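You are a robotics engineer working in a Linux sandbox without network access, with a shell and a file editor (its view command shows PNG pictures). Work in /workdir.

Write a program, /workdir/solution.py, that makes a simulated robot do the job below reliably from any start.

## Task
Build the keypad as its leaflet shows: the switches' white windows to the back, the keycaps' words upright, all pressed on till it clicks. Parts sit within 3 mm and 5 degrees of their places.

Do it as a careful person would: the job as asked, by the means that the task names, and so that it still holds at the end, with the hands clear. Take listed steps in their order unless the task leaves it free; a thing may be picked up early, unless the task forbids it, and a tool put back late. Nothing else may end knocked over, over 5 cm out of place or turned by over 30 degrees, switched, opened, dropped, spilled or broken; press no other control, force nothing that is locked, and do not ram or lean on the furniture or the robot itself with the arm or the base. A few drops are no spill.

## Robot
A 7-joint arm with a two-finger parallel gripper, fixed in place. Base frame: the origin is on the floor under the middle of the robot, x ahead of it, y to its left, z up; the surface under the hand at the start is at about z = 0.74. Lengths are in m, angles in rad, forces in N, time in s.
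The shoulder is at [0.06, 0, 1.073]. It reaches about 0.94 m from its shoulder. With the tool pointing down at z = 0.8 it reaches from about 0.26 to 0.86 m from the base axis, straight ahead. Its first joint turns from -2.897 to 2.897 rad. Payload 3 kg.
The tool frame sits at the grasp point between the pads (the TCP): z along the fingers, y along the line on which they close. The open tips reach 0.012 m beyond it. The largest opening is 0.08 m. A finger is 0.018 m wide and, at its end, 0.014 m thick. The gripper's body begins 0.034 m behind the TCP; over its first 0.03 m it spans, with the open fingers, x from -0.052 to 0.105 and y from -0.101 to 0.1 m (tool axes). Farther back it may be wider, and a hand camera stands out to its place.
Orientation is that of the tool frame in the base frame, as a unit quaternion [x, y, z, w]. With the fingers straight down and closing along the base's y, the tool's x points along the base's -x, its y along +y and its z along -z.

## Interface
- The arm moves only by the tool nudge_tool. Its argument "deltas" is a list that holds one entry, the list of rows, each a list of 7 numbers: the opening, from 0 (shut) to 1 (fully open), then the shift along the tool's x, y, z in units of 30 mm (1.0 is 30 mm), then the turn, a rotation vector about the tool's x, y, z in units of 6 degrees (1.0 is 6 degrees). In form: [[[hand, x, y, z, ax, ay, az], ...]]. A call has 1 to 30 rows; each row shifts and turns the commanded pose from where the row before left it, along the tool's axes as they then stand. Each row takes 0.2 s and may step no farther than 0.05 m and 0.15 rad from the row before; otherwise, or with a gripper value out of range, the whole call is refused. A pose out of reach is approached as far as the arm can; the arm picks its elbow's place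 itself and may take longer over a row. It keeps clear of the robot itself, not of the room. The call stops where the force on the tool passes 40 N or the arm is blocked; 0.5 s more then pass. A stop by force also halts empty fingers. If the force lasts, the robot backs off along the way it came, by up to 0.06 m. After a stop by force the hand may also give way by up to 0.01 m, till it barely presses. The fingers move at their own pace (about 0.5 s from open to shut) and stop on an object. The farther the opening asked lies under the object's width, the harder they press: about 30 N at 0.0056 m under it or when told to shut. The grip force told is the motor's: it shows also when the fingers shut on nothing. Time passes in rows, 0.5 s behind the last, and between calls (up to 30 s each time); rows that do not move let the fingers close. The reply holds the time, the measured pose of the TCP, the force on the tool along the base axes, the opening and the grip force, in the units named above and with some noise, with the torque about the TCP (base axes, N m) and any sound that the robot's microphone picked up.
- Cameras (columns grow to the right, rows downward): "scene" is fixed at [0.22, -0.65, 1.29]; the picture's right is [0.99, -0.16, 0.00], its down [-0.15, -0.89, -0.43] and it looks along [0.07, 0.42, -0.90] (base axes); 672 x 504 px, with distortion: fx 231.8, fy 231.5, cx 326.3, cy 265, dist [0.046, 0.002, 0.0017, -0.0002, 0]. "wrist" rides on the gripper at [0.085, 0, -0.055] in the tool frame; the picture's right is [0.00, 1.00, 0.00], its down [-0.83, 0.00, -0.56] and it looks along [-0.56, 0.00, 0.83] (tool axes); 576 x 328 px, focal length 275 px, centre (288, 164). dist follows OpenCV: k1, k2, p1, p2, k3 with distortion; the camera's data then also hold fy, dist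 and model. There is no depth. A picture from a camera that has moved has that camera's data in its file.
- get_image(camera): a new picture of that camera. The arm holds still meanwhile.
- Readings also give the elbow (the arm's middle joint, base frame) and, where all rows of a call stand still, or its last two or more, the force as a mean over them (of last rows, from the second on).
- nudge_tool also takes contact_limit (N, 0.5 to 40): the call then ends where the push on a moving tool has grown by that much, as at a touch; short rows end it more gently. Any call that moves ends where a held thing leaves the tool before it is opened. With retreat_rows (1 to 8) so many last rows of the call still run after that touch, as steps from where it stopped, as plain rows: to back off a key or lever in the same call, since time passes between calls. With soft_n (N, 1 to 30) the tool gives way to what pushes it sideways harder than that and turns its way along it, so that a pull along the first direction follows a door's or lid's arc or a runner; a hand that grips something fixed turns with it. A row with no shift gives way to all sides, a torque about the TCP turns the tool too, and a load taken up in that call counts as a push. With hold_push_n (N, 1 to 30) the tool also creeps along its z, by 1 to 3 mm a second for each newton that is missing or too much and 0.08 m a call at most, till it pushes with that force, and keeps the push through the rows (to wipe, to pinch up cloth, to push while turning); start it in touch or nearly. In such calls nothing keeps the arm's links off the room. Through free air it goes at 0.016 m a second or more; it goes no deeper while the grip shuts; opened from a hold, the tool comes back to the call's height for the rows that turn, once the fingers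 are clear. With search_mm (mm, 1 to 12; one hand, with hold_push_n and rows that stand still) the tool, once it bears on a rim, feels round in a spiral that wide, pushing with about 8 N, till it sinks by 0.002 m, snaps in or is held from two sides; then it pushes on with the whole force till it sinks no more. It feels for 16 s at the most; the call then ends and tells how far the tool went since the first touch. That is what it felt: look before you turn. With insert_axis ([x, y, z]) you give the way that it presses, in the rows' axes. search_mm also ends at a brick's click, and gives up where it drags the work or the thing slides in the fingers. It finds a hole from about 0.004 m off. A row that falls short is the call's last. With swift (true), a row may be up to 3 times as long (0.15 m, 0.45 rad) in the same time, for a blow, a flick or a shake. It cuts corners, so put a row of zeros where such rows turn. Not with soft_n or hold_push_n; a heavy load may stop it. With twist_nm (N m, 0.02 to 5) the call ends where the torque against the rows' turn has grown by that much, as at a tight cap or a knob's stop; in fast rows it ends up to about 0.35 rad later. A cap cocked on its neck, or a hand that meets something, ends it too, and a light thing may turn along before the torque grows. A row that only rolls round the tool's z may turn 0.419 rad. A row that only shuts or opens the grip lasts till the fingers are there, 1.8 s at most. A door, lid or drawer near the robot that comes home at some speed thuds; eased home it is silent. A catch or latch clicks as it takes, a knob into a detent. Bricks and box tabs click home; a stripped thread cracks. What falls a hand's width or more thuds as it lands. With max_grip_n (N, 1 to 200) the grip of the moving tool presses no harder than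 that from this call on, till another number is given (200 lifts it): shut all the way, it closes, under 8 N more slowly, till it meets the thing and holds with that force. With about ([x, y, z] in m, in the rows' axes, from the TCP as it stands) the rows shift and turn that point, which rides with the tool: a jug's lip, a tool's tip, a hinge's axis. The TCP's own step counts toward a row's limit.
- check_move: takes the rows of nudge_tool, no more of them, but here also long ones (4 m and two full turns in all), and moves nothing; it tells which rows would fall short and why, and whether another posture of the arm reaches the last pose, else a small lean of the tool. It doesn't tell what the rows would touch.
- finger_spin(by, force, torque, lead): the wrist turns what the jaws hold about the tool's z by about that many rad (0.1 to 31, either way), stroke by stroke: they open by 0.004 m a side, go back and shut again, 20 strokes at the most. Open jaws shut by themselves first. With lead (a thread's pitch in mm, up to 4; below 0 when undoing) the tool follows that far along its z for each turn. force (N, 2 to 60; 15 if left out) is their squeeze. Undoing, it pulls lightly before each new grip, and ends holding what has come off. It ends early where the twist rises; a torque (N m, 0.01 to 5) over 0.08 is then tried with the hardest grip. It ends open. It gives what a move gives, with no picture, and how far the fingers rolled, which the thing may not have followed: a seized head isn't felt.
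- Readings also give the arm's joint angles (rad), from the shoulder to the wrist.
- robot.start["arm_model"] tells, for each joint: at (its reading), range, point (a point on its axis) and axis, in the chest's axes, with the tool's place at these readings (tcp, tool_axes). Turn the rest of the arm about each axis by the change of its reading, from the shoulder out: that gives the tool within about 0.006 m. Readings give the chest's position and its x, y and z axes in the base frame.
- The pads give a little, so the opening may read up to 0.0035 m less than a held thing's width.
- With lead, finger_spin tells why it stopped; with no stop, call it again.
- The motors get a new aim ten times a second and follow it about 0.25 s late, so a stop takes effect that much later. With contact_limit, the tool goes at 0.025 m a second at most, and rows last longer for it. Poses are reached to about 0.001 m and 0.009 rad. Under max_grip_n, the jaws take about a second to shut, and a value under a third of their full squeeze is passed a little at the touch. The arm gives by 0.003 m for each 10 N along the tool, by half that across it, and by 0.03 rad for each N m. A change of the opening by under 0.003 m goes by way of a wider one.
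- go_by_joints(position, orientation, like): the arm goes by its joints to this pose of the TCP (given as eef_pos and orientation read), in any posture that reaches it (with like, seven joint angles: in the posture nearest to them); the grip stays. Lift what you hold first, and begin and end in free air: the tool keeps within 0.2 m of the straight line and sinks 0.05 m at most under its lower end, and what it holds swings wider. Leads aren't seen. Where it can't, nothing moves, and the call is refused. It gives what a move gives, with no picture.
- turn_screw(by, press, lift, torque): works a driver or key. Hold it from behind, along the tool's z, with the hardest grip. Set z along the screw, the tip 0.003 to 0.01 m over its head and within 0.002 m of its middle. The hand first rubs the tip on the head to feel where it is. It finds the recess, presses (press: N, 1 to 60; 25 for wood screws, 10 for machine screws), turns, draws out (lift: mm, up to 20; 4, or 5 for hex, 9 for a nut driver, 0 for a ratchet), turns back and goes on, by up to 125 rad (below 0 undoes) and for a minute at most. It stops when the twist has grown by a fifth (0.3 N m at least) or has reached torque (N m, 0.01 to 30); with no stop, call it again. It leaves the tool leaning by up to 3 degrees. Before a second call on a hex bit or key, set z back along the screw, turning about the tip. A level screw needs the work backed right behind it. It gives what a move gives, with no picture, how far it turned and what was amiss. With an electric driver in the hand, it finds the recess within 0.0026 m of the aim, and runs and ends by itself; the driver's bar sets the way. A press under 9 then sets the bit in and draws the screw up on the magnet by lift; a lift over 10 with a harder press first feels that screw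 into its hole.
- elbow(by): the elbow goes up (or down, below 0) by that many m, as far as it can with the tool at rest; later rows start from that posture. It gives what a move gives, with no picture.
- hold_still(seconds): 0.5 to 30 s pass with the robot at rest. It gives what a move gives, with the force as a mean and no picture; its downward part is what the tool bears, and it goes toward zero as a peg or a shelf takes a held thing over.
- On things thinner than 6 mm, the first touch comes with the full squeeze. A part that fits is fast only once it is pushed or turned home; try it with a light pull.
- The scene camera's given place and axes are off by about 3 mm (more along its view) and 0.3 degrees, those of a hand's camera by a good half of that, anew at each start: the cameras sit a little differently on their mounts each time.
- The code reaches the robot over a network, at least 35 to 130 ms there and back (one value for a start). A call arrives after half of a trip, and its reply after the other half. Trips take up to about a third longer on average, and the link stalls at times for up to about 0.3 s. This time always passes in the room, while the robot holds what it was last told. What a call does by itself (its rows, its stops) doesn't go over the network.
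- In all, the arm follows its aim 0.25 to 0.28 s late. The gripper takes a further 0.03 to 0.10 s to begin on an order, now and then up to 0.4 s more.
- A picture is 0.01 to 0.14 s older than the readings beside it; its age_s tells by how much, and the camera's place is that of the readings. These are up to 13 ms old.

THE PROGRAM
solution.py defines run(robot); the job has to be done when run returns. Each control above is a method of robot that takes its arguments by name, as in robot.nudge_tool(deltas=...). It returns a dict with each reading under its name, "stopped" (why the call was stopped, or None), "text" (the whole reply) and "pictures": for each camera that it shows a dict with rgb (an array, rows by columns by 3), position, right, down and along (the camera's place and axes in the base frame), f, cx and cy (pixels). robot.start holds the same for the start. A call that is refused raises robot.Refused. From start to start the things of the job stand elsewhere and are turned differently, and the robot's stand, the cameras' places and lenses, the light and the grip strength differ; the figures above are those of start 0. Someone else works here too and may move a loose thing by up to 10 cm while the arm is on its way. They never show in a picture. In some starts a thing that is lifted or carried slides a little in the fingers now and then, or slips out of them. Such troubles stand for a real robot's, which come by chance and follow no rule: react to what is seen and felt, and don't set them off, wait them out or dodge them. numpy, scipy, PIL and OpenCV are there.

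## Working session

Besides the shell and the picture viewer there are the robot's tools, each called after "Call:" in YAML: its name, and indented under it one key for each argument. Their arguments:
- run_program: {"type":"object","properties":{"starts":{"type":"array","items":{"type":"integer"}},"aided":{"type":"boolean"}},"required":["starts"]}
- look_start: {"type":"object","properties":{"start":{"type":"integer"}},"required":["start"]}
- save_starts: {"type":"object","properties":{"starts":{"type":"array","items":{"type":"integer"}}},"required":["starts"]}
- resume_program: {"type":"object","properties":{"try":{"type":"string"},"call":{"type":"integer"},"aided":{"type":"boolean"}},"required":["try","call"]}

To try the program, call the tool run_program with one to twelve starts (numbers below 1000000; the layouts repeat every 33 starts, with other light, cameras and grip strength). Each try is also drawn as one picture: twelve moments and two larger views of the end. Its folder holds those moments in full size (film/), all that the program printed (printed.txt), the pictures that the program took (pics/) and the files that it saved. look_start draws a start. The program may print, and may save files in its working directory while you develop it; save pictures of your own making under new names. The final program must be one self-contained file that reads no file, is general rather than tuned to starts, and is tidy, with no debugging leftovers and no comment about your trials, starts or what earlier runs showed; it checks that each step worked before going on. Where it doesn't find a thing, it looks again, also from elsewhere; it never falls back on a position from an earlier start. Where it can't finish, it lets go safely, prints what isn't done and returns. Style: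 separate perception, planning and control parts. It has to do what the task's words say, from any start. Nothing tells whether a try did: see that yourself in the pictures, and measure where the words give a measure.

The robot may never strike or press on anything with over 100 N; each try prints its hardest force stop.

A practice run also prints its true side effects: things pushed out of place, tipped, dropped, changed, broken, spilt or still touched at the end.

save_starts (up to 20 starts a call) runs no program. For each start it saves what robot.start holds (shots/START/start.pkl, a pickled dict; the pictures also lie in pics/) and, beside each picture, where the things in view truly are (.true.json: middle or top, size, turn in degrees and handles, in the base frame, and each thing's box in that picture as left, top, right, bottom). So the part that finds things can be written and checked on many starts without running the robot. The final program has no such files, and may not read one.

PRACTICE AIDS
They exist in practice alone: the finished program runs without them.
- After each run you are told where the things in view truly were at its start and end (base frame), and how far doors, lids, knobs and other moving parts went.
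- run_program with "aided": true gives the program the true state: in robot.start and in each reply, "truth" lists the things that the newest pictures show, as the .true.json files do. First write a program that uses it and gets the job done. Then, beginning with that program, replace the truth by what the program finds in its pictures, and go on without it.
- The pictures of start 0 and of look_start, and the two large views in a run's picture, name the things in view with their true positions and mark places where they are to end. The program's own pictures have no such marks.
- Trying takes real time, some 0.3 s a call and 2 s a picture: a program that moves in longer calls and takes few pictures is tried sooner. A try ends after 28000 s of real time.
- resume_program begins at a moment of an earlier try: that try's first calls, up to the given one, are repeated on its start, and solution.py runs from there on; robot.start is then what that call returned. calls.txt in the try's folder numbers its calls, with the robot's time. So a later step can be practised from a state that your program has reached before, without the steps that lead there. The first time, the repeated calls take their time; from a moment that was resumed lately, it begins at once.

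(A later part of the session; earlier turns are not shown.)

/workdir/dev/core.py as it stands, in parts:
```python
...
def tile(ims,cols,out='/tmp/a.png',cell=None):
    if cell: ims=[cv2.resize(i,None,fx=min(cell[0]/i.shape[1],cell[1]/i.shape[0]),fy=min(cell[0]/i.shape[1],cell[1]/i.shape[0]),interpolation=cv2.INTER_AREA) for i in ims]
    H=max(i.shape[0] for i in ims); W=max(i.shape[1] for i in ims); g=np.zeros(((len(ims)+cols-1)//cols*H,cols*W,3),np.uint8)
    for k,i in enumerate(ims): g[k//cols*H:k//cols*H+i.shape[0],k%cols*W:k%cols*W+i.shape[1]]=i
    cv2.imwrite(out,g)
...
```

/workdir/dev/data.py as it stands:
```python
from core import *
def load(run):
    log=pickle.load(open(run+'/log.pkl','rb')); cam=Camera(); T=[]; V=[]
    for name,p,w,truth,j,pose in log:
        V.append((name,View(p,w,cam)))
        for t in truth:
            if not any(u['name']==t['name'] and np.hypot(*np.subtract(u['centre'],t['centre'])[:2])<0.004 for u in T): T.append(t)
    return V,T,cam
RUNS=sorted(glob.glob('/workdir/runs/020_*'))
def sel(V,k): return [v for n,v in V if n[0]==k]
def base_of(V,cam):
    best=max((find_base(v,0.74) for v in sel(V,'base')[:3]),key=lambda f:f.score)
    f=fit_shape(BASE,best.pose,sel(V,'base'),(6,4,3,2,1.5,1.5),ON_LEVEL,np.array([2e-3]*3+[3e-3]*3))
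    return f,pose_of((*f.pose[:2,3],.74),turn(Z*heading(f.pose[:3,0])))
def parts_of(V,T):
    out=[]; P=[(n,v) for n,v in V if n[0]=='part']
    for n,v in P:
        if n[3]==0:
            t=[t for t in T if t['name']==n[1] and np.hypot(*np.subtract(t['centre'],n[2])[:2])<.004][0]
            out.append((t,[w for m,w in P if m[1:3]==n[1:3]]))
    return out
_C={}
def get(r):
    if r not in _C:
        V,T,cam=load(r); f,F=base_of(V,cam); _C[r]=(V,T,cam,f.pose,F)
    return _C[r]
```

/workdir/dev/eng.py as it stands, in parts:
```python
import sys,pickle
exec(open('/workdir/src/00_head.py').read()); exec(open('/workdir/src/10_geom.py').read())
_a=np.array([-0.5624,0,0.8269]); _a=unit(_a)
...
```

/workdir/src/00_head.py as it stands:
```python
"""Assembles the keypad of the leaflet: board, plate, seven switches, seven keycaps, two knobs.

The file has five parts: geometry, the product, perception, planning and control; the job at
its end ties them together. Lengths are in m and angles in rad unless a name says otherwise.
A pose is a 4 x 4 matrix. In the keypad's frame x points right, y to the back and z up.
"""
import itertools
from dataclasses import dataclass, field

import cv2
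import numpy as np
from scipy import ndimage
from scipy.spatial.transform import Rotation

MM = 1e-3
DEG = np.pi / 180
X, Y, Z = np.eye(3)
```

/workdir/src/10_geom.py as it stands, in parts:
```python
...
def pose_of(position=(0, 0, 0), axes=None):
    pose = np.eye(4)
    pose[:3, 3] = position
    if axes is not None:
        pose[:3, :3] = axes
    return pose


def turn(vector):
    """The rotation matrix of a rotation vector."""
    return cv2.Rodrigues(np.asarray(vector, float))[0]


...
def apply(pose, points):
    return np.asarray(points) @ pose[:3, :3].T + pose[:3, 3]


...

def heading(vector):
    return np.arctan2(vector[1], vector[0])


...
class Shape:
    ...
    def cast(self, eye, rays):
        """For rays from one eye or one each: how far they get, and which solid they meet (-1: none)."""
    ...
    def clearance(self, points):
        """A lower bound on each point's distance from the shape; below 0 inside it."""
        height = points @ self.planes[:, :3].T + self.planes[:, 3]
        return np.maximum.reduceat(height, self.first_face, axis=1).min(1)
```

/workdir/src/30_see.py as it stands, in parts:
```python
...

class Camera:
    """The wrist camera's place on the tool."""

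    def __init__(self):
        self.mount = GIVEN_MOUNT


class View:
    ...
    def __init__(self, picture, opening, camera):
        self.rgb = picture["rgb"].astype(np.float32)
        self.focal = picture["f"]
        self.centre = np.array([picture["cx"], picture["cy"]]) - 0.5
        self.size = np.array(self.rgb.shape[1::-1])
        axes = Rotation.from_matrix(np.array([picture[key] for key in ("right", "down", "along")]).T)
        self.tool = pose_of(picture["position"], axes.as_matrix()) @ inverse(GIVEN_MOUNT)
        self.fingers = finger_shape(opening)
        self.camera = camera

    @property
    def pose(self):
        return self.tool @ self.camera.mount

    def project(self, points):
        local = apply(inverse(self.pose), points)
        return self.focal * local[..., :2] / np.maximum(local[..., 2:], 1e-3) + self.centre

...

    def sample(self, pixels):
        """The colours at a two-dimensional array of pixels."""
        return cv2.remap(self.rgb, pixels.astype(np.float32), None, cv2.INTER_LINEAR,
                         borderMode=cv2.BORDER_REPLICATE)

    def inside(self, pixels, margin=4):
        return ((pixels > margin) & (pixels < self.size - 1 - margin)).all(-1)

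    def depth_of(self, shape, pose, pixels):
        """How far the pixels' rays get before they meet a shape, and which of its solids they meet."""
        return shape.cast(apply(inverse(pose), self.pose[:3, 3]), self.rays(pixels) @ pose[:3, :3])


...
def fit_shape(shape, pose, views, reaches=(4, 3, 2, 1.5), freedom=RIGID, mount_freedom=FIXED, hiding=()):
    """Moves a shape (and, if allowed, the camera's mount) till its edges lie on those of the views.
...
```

View /tmp/a.png

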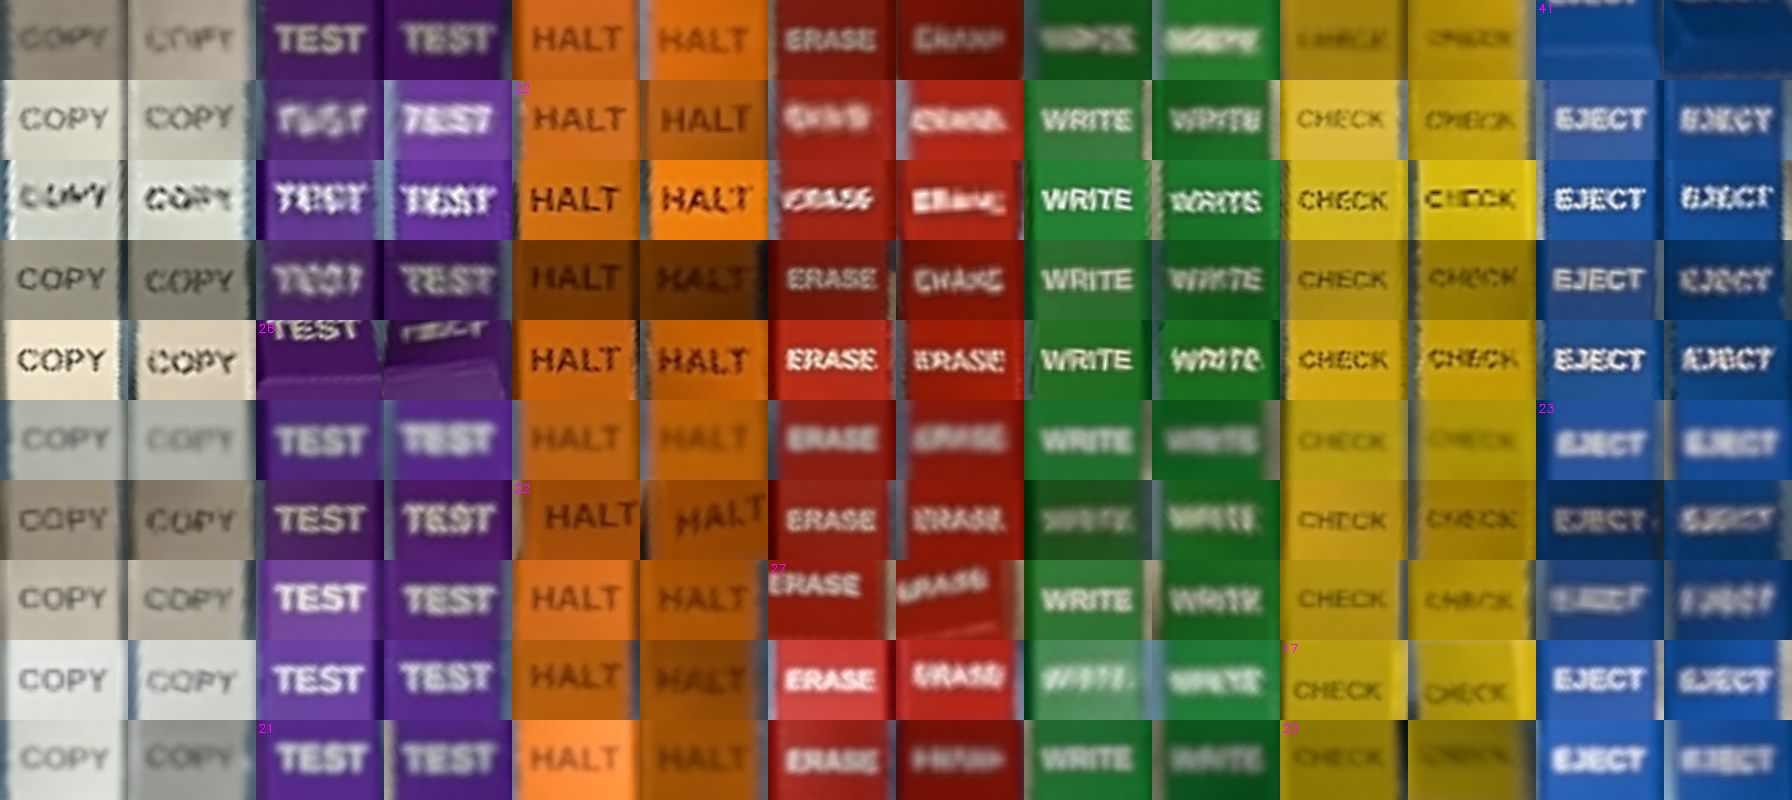

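```bash
cd /workdir && python - <<'E'
import sys; sys.path.insert(0,'/workdir/dev')
from data import *
from collections import defaultdict
S=defaultdict(list)
def feat(c): l=np.log(c+8); return np.stack([l[...,0]-l[...,1],l[...,2]-l[...,1],l[...,1]],-1)
for r in RUNS:
    V,T,cam,B,F=get(r); sv=sel(V,'survey')
    tb=[np.median(v.rgb[:200].reshape(-1,3),0) for v in sv[:3]]; tb0=np.median(tb,0); print(r[-2:],*tb,feat(tb0))
    f0=feat(tb0)
    for n,v in V:
        px=v.rgb.reshape(-1,3)[::7]; f=feat(px)-f0
        m=(np.abs(f[:,0])<.15)&(np.abs(f[:,1])<.12); 
        if m.mean()>.1: S['table'].append(np.median(f[m],0))
        m=(f[:,0]>.2)&(f[:,1]<-.25)&(f[:,2]>0)
        if m.mean()>.1: S['tray'].append(np.median(f[m],0))
    for t,vs in parts_of(V,T):
        if t['tilt']>3: continue
        P=pose_of(t['centre'],turn(Z*t['yaw']*DEG))
        if 'keycap' in t['name']: P=fit_shape(CAP,P,vs,freedom=LEVEL).pose; pts={t['name']:[(0,4,5.5),(0,-4,5.5)],t['name']+' side':[(0,8,2),(0,-8,2),(8,0,2),(-8,0,2)]}; sh=CAP
        elif t['name']=='key switch': P=fit_shape(SWITCH,P,vs,freedom=LEVEL).pose; pts={'teal':[(2.3,2,5.7),(-2.3,-2,5.7)],'window':[(0,5,5.65)],'black':[(0,-6,4),(6,0,4),(-6,0,4)]}; sh=SWITCH
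        elif 'knob' in t['name']: pts={'knob':[(0,0,8)],'knob side':[(10,0,0),(-10,0,0),(0,10,0),(0,-10,0)]}; sh=KNOB
        elif 'plate' in t['name']: pts={'plate':[(28,0,2.5),(-65,0,2.5)]}; sh=None
        else: pts={'board':[(28,0,-7)]}; sh=None
        for k,p in pts.items():
            for v in vs:
                w=apply(P,np.array(p)*MM); px=v.project(w); ok=v.inside(px)
                if sh: ok&=v.depth_of(sh,P,px)[0]>np.linalg.norm(w-v.pose[:3,3],axis=1)-1.5*MM
                S[k]+=list((feat(v.sample(px[None])[0])-f0)[ok])
for k in sorted(S):
    a=np.array(S[k]); q=np.percentile(a,[3,50,97],axis=0); print('%-20s %3d'%(k,len(a)),'R/G',q[:,0],'B/G',q[:,1],'G',q[:,2])
E
```

```text
37 [114. 133. 144.] [112. 129. 140.] [112. 132. 143.] [-0.15  0.08  4.94]
38 [142. 172. 189.] [133. 162. 178.] [108. 132. 145.] [-0.19  0.09  5.14]
40 [138. 175. 197.] [114. 145. 162.] [113. 145. 162.] [-0.23  0.11  5.03]
43 [ 93. 113. 121.] [ 90. 109. 117.] [ 79.  98. 106.] [-0.18  0.07  4.76]
45 [122. 143. 150.] [110. 129. 136.] [ 96. 115. 122.] [-0.15  0.05  4.92]
46 [105. 134. 153.] [106. 135. 154.] [ 85. 111. 127.] [-0.23  0.13  4.96]
49 [112. 129. 138.] [107. 122. 130.] [ 98. 114. 122.] [-0.12  0.06  4.87]
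55 [134. 160. 175.] [123. 147. 161.] [103. 126. 138.] [-0.17  0.09  5.04]
57 [123. 155. 180.] [120. 151. 176.] [101. 130. 152.] [-0.22  0.15  5.07]
62 [148. 183. 208.] [142. 176. 202.] [119. 151. 174.] [-0.2   0.13  5.21]
black                133 R/G [-0.4  -0.14  0.15] B/G [-0.71 -0.41 -0.1 ] G [-2.46 -2.04 -1.55]
blue keycap           32 R/G [-1.18 -0.8  -0.27] B/G [0.41 0.5  0.53] G [-0.87 -0.62 -0.39]
blue keycap side      38 R/G [-1.46 -1.03 -0.38] B/G [0.34 0.51 0.57] G [-1.29 -0.96 -0.49]
board                 14 R/G [-1.15 -0.58 -0.14] B/G [-1.   -0.78 -0.61] G [-1.2  -0.72 -0.52]
green keycap          40 R/G [-1.31 -0.98 -0.34] B/G [-1.19 -1.   -0.58] G [-0.63 -0.22 -0.03]
green keycap side     46 R/G [-1.67 -1.2  -0.34] B/G [-1.36 -1.09 -0.61] G [-1.11 -0.57 -0.26]
knob                   8 R/G [0.18 0.18 0.19] B/G [-0.17 -0.15 -0.13] G [-0.38 -0.16  0.05]
knob side             15 R/G [-0.31 -0.08  0.26] B/G [-0.44  0.02  0.09] G [-1.08 -0.82 -0.59]
orange keycap         32 R/G [0.76 0.84 0.87] B/G [-2.18 -1.84 -0.94] G [-0.79 -0.3  -0.14]
orange keycap side    39 R/G [0.68 0.84 0.87] B/G [-2.13 -1.68 -0.61] G [-1.2  -0.75 -0.33]
plate                 31 R/G [-1.22  0.19  0.21] B/G [-0.86 -0.16 -0.13] G [-0.82 -0.07  0.25]
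purple keycap         32 R/G [0.62 0.83 1.15] B/G [0.64 0.88 1.23] G [-1.67 -1.13 -0.67]
purple keycap side    37 R/G [0.42 1.06 1.39] B/G [0.53 1.25 1.6 ] G [-2.45 -1.87 -0.79]
red keycap            36 R/G [1.36 1.57 1.78] B/G [-0.98 -0.56 -0.27] G [-1.95 -1.33 -0.88]
red keycap side       46 R/G [0.92 1.69 2.16] B/G [-0.89 -0.37  0.12] G [-2.48 -1.79 -0.91]
table                464 R/G [-0.07 -0.02  0.01] B/G [-0.    0.    0.01] G [-0.46 -0.18  0.07]
teal                 193 R/G [-1.75 -1.37 -0.78] B/G [-0.14 -0.11 -0.1 ] G [-0.9  -0.55 -0.17]
tray                 165 R/G [0.22 0.23 0.25] B/G [-0.27 -0.26 -0.25] G [0.07 0.21 0.42]
white keycap          40 R/G [0.19 0.21 0.22] B/G [-0.19 -0.17 -0.16] G [-0.1   0.24  0.5 ]
white keycap side     52 R/G [0.14 0.17 0.2 ] B/G [-0.21 -0.15 -0.11] G [-0.66 -0.09  0.22]
window               112 R/G [0.15 0.2  0.21] B/G [-0.21 -0.18 -0.16] G [-0.4  -0.01  0.34]
yellow keycap         32 R/G [0.35 0.37 0.38] B/G [-2.59 -2.08 -1.19] G [-0.04  0.11  0.23]
yellow keycap side    42 R/G [0.3  0.34 0.37] B/G [-2.5  -2.06 -0.81] G [-0.56 -0.27  0.08]
```

```bash
cd /workdir && python - <<'E'
import re
s=open('src/10_geom.py').read()
s=s.replace('''def heading(vector):''','''def ramp(values, zero, one):
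    """Goes from 0 to 1 as the values go from one level to another."""
    return np.clip((values - zero) / (one - zero), 0, 1)


def heading(vector):''')
s=s.replace('''        return np.maximum.reduceat(height, self.first_face, axis=1).min(1)
''','''        return np.maximum.reduceat(height, self.first_face, axis=1).min(1)

    def patches(self, spacing):
        """The surface in small pieces: their middles, normals times areas, and materials."""
        low, high = self.corners.min(0), self.corners.max(0)
        owner = np.searchsorted(self.first_face, np.arange(len(self.planes)), "right") - 1
        pieces = []
        for axis, side in itertools.product(range(3), (1, -1)):
            counts = np.where(np.arange(3) == axis, 1, np.ceil((high - low) / spacing)).astype(int)
            cell, way = (high - low) / counts, np.eye(3)[axis] * side
            eyes = low + (np.indices(counts).reshape(3, -1).T + 0.5) * cell - way
            depth, solid = self.cast(eyes, way[None])
            points, solid = (eyes + np.nan_to_num(depth, posinf=0)[:, None] * way)[solid >= 0], solid[solid >= 0]
            height = np.where(owner == solid[:, None], points @ self.planes[:, :3].T + self.planes[:, 3], -1)
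            normals = self.planes[height.argmax(1), :3]
            areas = np.abs(normals @ way) * cell.prod() / cell[axis]
            pieces.append((points, normals * areas[:, None], self.materials[solid]))
        return [np.concatenate(column) for column in zip(*pieces)]
''')
open('src/10_geom.py','w').write(s)
s=open('src/00_head.py').read()
s=s.replace('from dataclasses import dataclass, field\n','from dataclasses import dataclass, field\nfrom functools import cached_property\n')
open('src/00_head.py','w').write(s)
s=open('src/30_see.py').read()
s=s.replace('''    """The wrist camera's place on the tool."""

    def __init__(self):
        self.mount = GIVEN_MOUNT
''','''    """The wrist camera's place on the tool, and the colour in which it shows grey."""

    def __init__(self):
        self.mount = GIVEN_MOUNT
        self.grey = np.ones(3)
''')
s=s.replace('''        self.camera = camera

    @property''','''        self.camera = camera
        self.maps = {}

    @property''')
s=s.replace('''    def sample(self, pixels):
        """The colours at a two-dimensional array of pixels."""
        return cv2.remap(self.rgb, pixels.astype(np.float32), None, cv2.INTER_LINEAR,
                         borderMode=cv2.BORDER_REPLICATE)
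''','''    def sample(self, pixels, layer=None):
        """The colours, or the values of another layer, at a two-dimensional array of pixels."""
        return cv2.remap(self.rgb if layer is None else layer, pixels.astype(np.float32), None, cv2.INTER_LINEAR,
                         borderMode=cv2.BORDER_REPLICATE)

    def covered(self, things, margin=2):
        """The pixels that shapes at their poses take up."""
        mask = np.zeros(self.rgb.shape[:2], np.uint8)
        for shape, pose in things:
            for solid in shape.solids:
                outline = np.clip(self.project(apply(pose, solid.corners)), -2e4, 2e4)
                cv2.fillConvexPoly(mask, cv2.convexHull(np.rint(outline).astype(np.int32)), 1)
        return cv2.dilate(mask, np.ones((2 * margin + 1,) * 2)) > 0

    @cached_property
    def clear(self):
        """The pixels that show the room rather than the fingers or the picture's rim."""
        mask = ~self.covered([(self.fingers, self.tool)], 4)
        mask[[0, -1]] = mask[:, [0, -1]] = False
        return mask

    def likeness(self, material):
        """How much each pixel looks like a material, from 0 to 1."""
        if material not in self.maps:
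            self.maps[material] = likeness(self.rgb / self.camera.grey, material).astype(np.float32)
        return self.maps[material]
''')
s=s.replace('''class Camera:''','''HUES = {"red": (5, 9), "orange": (27, 8), "yellow": (49, 9), "green": (132, 22), "teal": (184, 12),
        "blue": (217, 14), "purple": (268, 22)}                # degrees: middle and half width
BENCH_TINT = np.array([0.82, 1, 1.185])


def likeness(rgb, material):
    """How much each pixel of a white-balanced picture looks like a material."""
    rgb = rgb.astype(np.float32) / np.median(rgb[..., 1])
    hue, _, value = cv2.cvtColor(rgb, cv2.COLOR_RGB2HSV).transpose(2, 0, 1)
    strength = np.ptp(rgb, axis=2) / (value + 0.06)
    if material in HUES:
        middle, width = HUES[material]
        palest = 0.42 if material == "blue" else 0.25
        return (ramp(np.abs((hue - middle + 180) % 360 - 180), 1.5 * width, width)
                * ramp(strength, palest, palest + 0.15) * ramp(value, 0.12, 0.25))
    if material == "black":
        return ramp(value, 0.42, 0.2) * ramp(np.ptp(rgb, axis=2), 0.2, 0.1)
    red, green, blue = np.log(cv2.GaussianBlur(rgb, (0, 0), 0.8) + 0.06).transpose(2, 0, 1)
    coolness, tinge = blue - 0.7 * green - 0.3 * red, np.abs(red + blue - 2 * green)
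    plain = ramp(tinge, 0.25, 0.15) * ramp(value, 0.2, 0.35)
    if material == "bench":
        return plain * ramp(coolness, 0.1, 0.17) * ramp(coolness, 0.5, 0.4)
    if material == "cream":
        return plain * ramp(coolness, -0.03, -0.07) * ramp(coolness, -0.35, -0.25)
    return plain * ramp(coolness, -0.07, -0.03) * ramp(coolness, 0.16, 0.08)


class Camera:''')
open('src/30_see.py','w').write(s)
s=open('dev/data.py').read()
s=s.replace("f,F=base_of(V,cam); _C","f,F=base_of(V,cam); cam.grey=np.median([np.median(v.rgb[:200].reshape(-1,3),0) for v in sel(V,'survey')[:3]],0)/BENCH_TINT; _C")
s+='''
def paint(v):
    cols={'red':(0,0,255),'orange':(0,128,255),'yellow':(0,255,255),'green':(0,200,0),'teal':(200,200,0),'blue':(255,0,0),'purple':(200,0,160),'black':(160,120,255),'bench':(90,50,20),'cream':(40,90,110),'white':(255,255,255)}
    return np.clip(sum(v.likeness(k)[...,None]*np.array(c) for k,c in cols.items())*(0.4+0.6*v.clear[...,None]),0,255).astype(np.uint8)
def bgr(v): return v.rgb[...,::-1].astype(np.uint8)
'''
open('dev/data.py','w').write(s)
E
python - <<'E'
import sys; sys.path.insert(0,'/workdir/dev')
from data import *
ims=[]
for r,i in ((0,4),(5,4),(6,5),(9,4),(2,1),(4,0)):
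    V,T,cam,B,F=get(RUNS[r]); v=sel(V,'survey')[i]; ims+=[paint(v)]
for r,i in ((5,0),(6,2),(9,0)):
    V,T,cam,B,F=get(RUNS[r]); v=sel(V,'base')[i]; ims+=[paint(v)]
tile(ims,3)
import json
from collections import Counter
c=Counter()
for f in glob.glob('/workdir/shots/*/pics/*.true.json'):
    for t in json.load(open(f))['things']:
        if 'knob' in t['name']: c[(t['tilt'],t['centre'][2])]+=1
print(c)
E
```

```text
Traceback (most recent call last):
  File "<stdin>", line 5, in <module>
  File "/workdir/dev/data.py", line 30, in paint
    return np.clip(sum(v.likeness(k)[...,None]*np.array(c) for k,c in cols.items())*(0.4+0.6*v.clear[...,None]),0,255).astype(np.uint8)
                   ~~~^^^^^^^^^^^^^^^^^^^^^^^^^^^^^^^^^^^^^^^^^^^^^^^^^^^^^^^^^^^^^
  File "/workdir/dev/data.py", line 30, in <genexpr>
    return np.clip(sum(v.likeness(k)[...,None]*np.array(c) for k,c in cols.items())*(0.4+0.6*v.clear[...,None]),0,255).astype(np.uint8)
                       ~~~~~~~~~~^^^
  File "/workdir/src/30_see.py", line 90, in likeness
    self.maps[material] = likeness(self.rgb / self.camera.grey, material).astype(np.float32)
                          ~~~~~~~~^^^^^^^^^^^^^^^^^^^^^^^^^^^^^^^^^^^^^^^
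  File "/workdir/src/30_see.py", line 14, in likeness
    hue, _, value = cv2.cvtColor(rgb, cv2.COLOR_RGB2HSV).transpose(2, 0, 1)
                    ~~~~~~~~~~~~^^^^^^^^^^^^^^^^^^^^^^^^
cv2.error: OpenCV(4.12.0) /io/opencv/modules/imgproc/src/color.simd_helpers.hpp:94: error: (-2:Unspecified error) in function 'cv::impl::{anonymous}::CvtHelper<VScn, VDcn, VDepth, sizePolicy>::CvtHelper(cv::InputArray, cv::OutputArray, int) [with VScn = cv::impl::{anonymous}::Set<3, 4>; VDcn = cv::impl::{anonymous}::Set<3>; VDepth = cv::impl::{anonymous}::Set<0, 5>; cv::impl::{anonymous}::SizePolicy sizePolicy = cv::impl::<unnamed>::NONE; cv::InputArray = const cv::_InputArray&; cv::OutputArray = const cv::_OutputArray&]'
> Unsupported depth of input image:
>     'VDepth::contains(depth)'
> where
>     'depth' is 6 (CV_64F)
```

View /tmp/a.png

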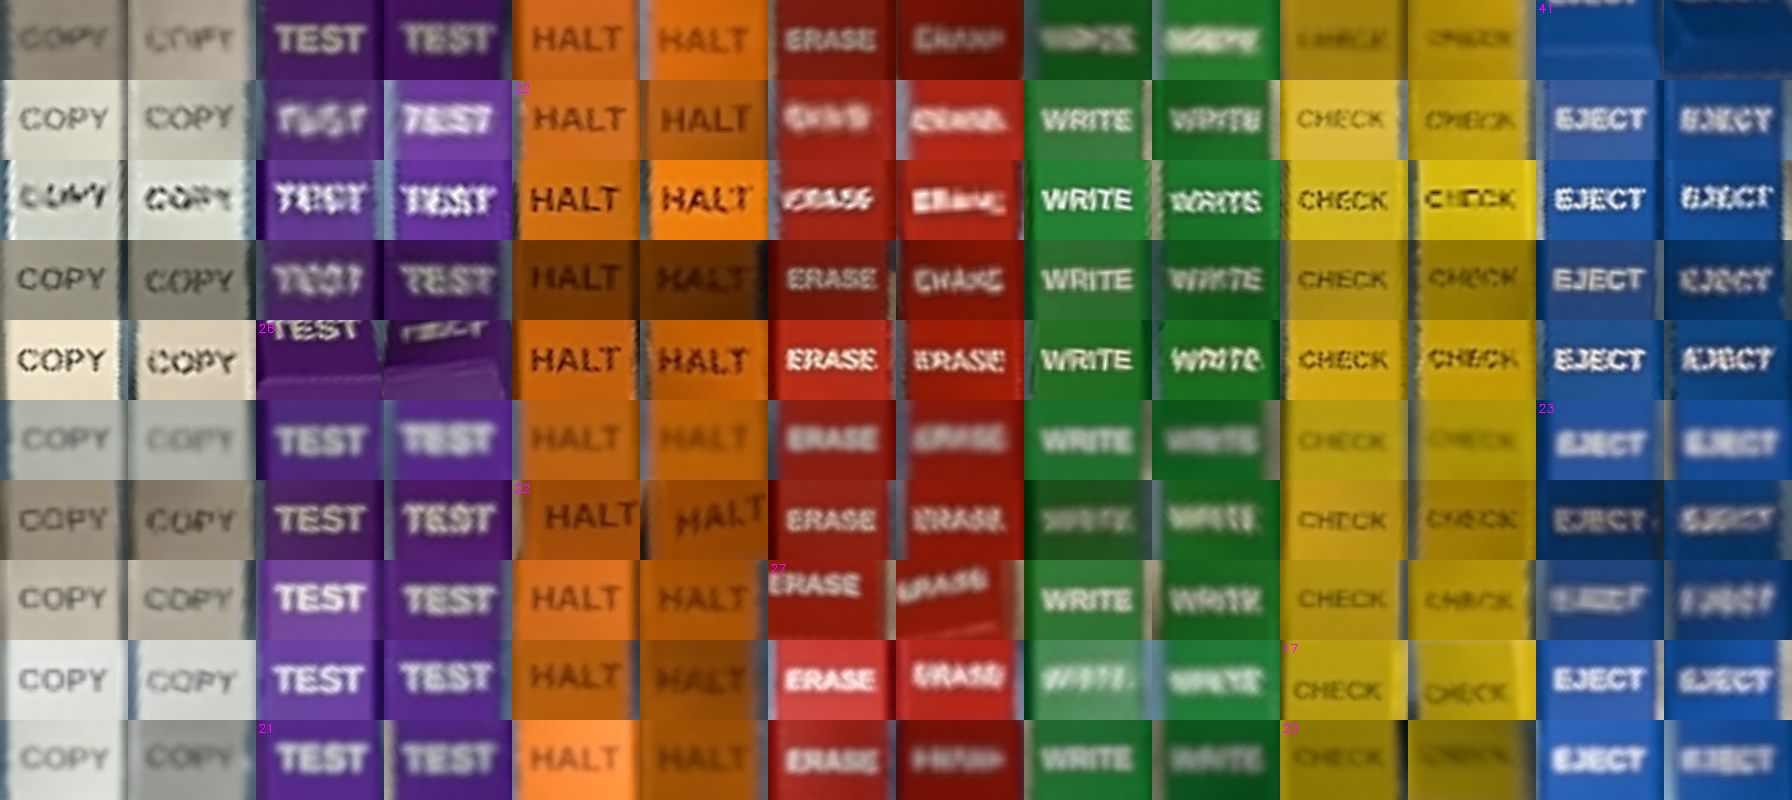

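```bash
cd /workdir && sed -i 's|    rgb = rgb.astype(np.float32) / np.median(rgb\[..., 1\])|    rgb = (rgb / np.median(rgb[..., 1])).astype(np.float32)|' src/30_see.py && echo "if os.path.exists('/tmp/a.png') and 'runs' not in os.getcwd(): os.remove('/tmp/a.png')" >> dev/core.py && python - <<'E'
import sys; sys.path.insert(0,'/workdir/dev')
from data import *
ims=[]
for r,i in ((0,4),(5,4),(6,5),(9,4),(2,1),(4,0)):
    V,T,cam,B,F=get(RUNS[r]); v=sel(V,'survey')[i]; ims+=[paint(v)]
for r,i in ((5,0),(6,2),(9,0)):
    V,T,cam,B,F=get(RUNS[r]); v=sel(V,'base')[i]; ims+=[paint(v)]
tile(ims,3)
import json
from collections import Counter
c=Counter()
for f in glob.glob('/workdir/shots/*/pics/*.true.json'):
    for t in json.load(open(f))['things']:
        if 'knob' in t['name']: c[(t['tilt'],t['centre'][2])]+=1
print(c)
E
```

```text
Counter({(0, 0.748): 10, (0, 0.754): 4})
```

View /tmp/a.png

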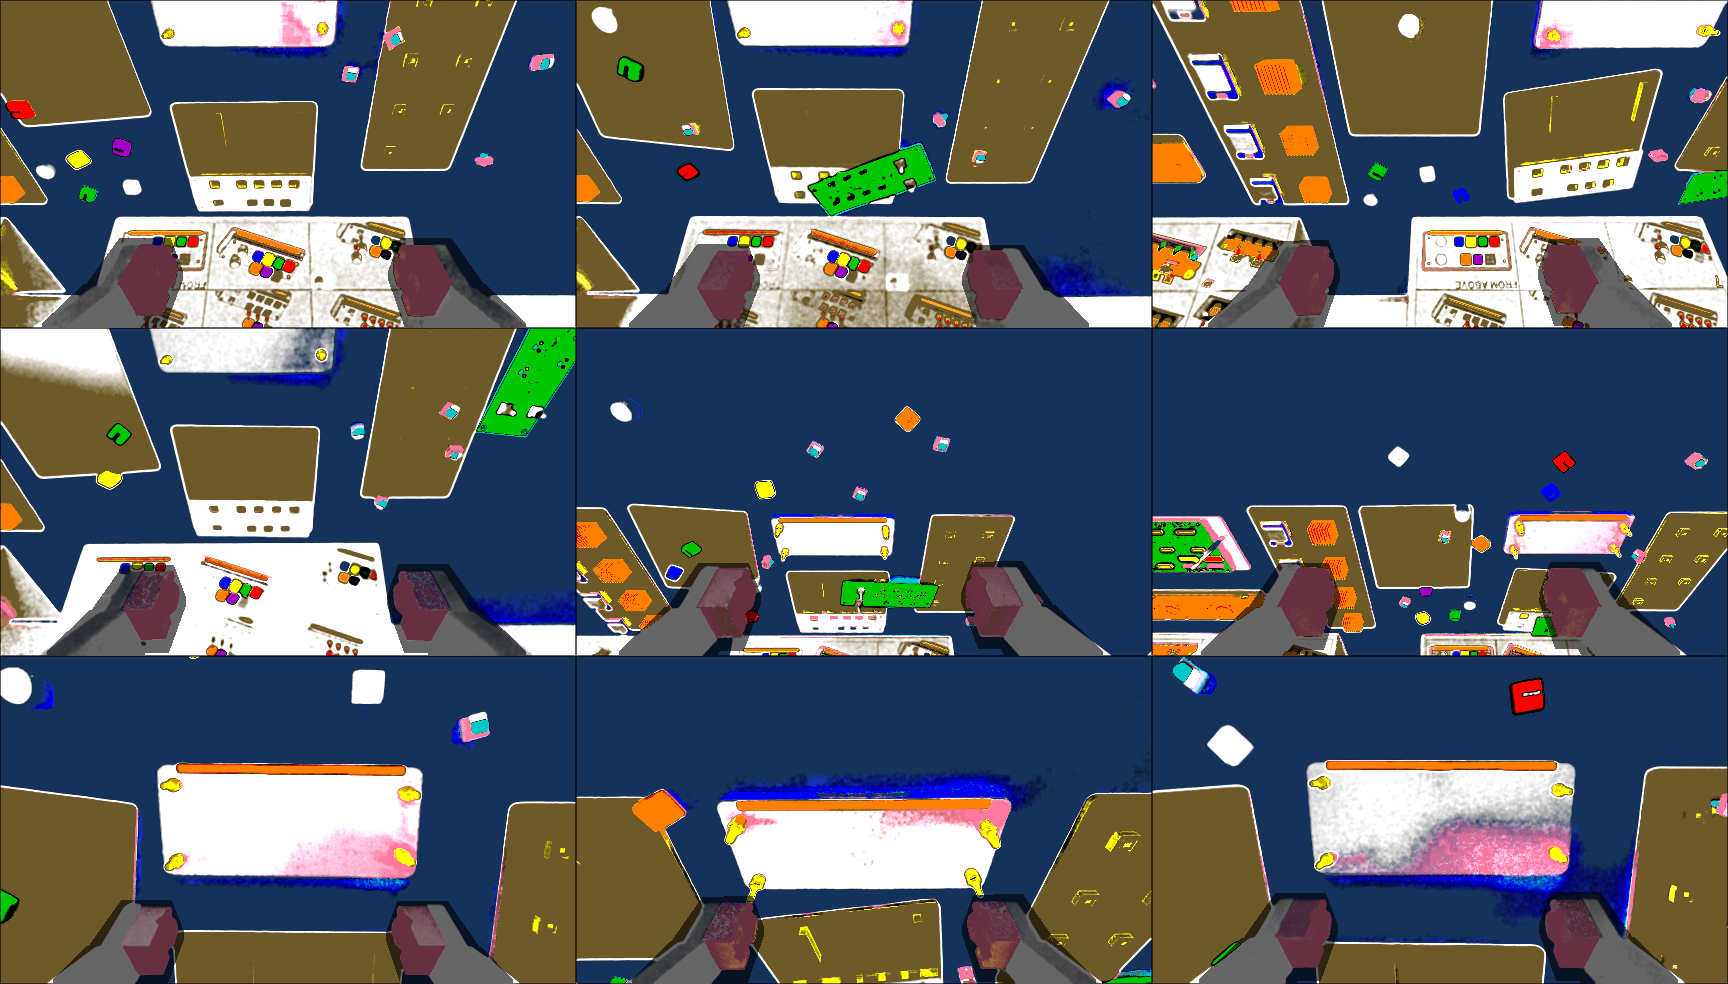

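```bash
cd /workdir && python - <<'E'
s=open('src/30_see.py').read()
a=s.index('HUES = {'); b=s.index('class Camera:')
s=s[:a]+'''HUES = {"red": (5, 9, 0.3), "orange": (27, 8, 0.4), "yellow": (49, 9, 0.45), "green": (132, 22, 0.2), "teal": (183, 10, 0.3),
        "blue": (220, 9, 0.48), "purple": (268, 22, 0.25)}     # middle and half width in degrees, least strength
BENCH_TINT = np.array([0.82, 1, 1.185])


def likeness(rgb, material):
    """How much each pixel of a white-balanced picture looks like a material."""
    rgb = (rgb / np.median(rgb[..., 1])).astype(np.float32)
    hue, _, value = cv2.cvtColor(rgb, cv2.COLOR_RGB2HSV).transpose(2, 0, 1)
    spread = value - np.minimum.reduce(cv2.split(rgb))
    if material in HUES:
        middle, width, palest = HUES[material]
        return (ramp(np.abs((hue - middle + 180) % 360 - 180), 1.5 * width, width)
                * ramp(spread / (value + 0.06), palest, palest + 0.15) * ramp(value, 0.1, 0.2))
    if material == "black":
        return ramp(value + 1.5 * spread, 0.75, 0.45)
    red, green, blue = np.log(cv2.GaussianBlur(rgb, (0, 0), 0.8) + 0.06).transpose(2, 0, 1)
    coolness, tinge = blue - 0.7 * green - 0.3 * red, np.abs(red + blue - 2 * green)
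    plain = ramp(tinge, 0.25, 0.15) * ramp(value, 0.2, 0.35)
    if material == "bench":
        return plain * ramp(coolness, 0.1, 0.17) * ramp(coolness, 0.6, 0.5)
    if material == "cream":
        return plain * ramp(coolness, -0.03, -0.07) * ramp(coolness, -0.35, -0.25)
    return plain * ramp(coolness, -0.07, -0.03) * ramp(coolness, 0.16, 0.08) * ramp(value, 0.35, 0.55)


'''+s[b:]
open('src/30_see.py','w').write(s)
E
python - <<'E'
import sys; sys.path.insert(0,'/workdir/dev')
from data import *
ims=[]
def crop(im,v,c,h=26): x,y=v.project(np.array(c)); return cv2.resize(cv2.getRectSubPix(im,(2*h,2*h),(float(x),float(y))),(104,104),interpolation=cv2.INTER_CUBIC)
for r in RUNS:
    V,T,cam,B,F=get(r)
    for t,vs in parts_of(V,T):
        if t['name']=='key switch' and (t['tilt']>0 or r[-2:] in('62','46')):
            im=np.hstack([crop(f(v),v,t['centre']) for v in vs for f in (lambda v:(255*(bgr(v)/255)**.7).astype(np.uint8),paint)]); cv2.putText(im,'%s %d'%(r[-2:],t['tilt']),(2,12),0,0.45,(0,0,255)); ims.append(im)
tile(ims,4)
E
```

```text
(no output)
```

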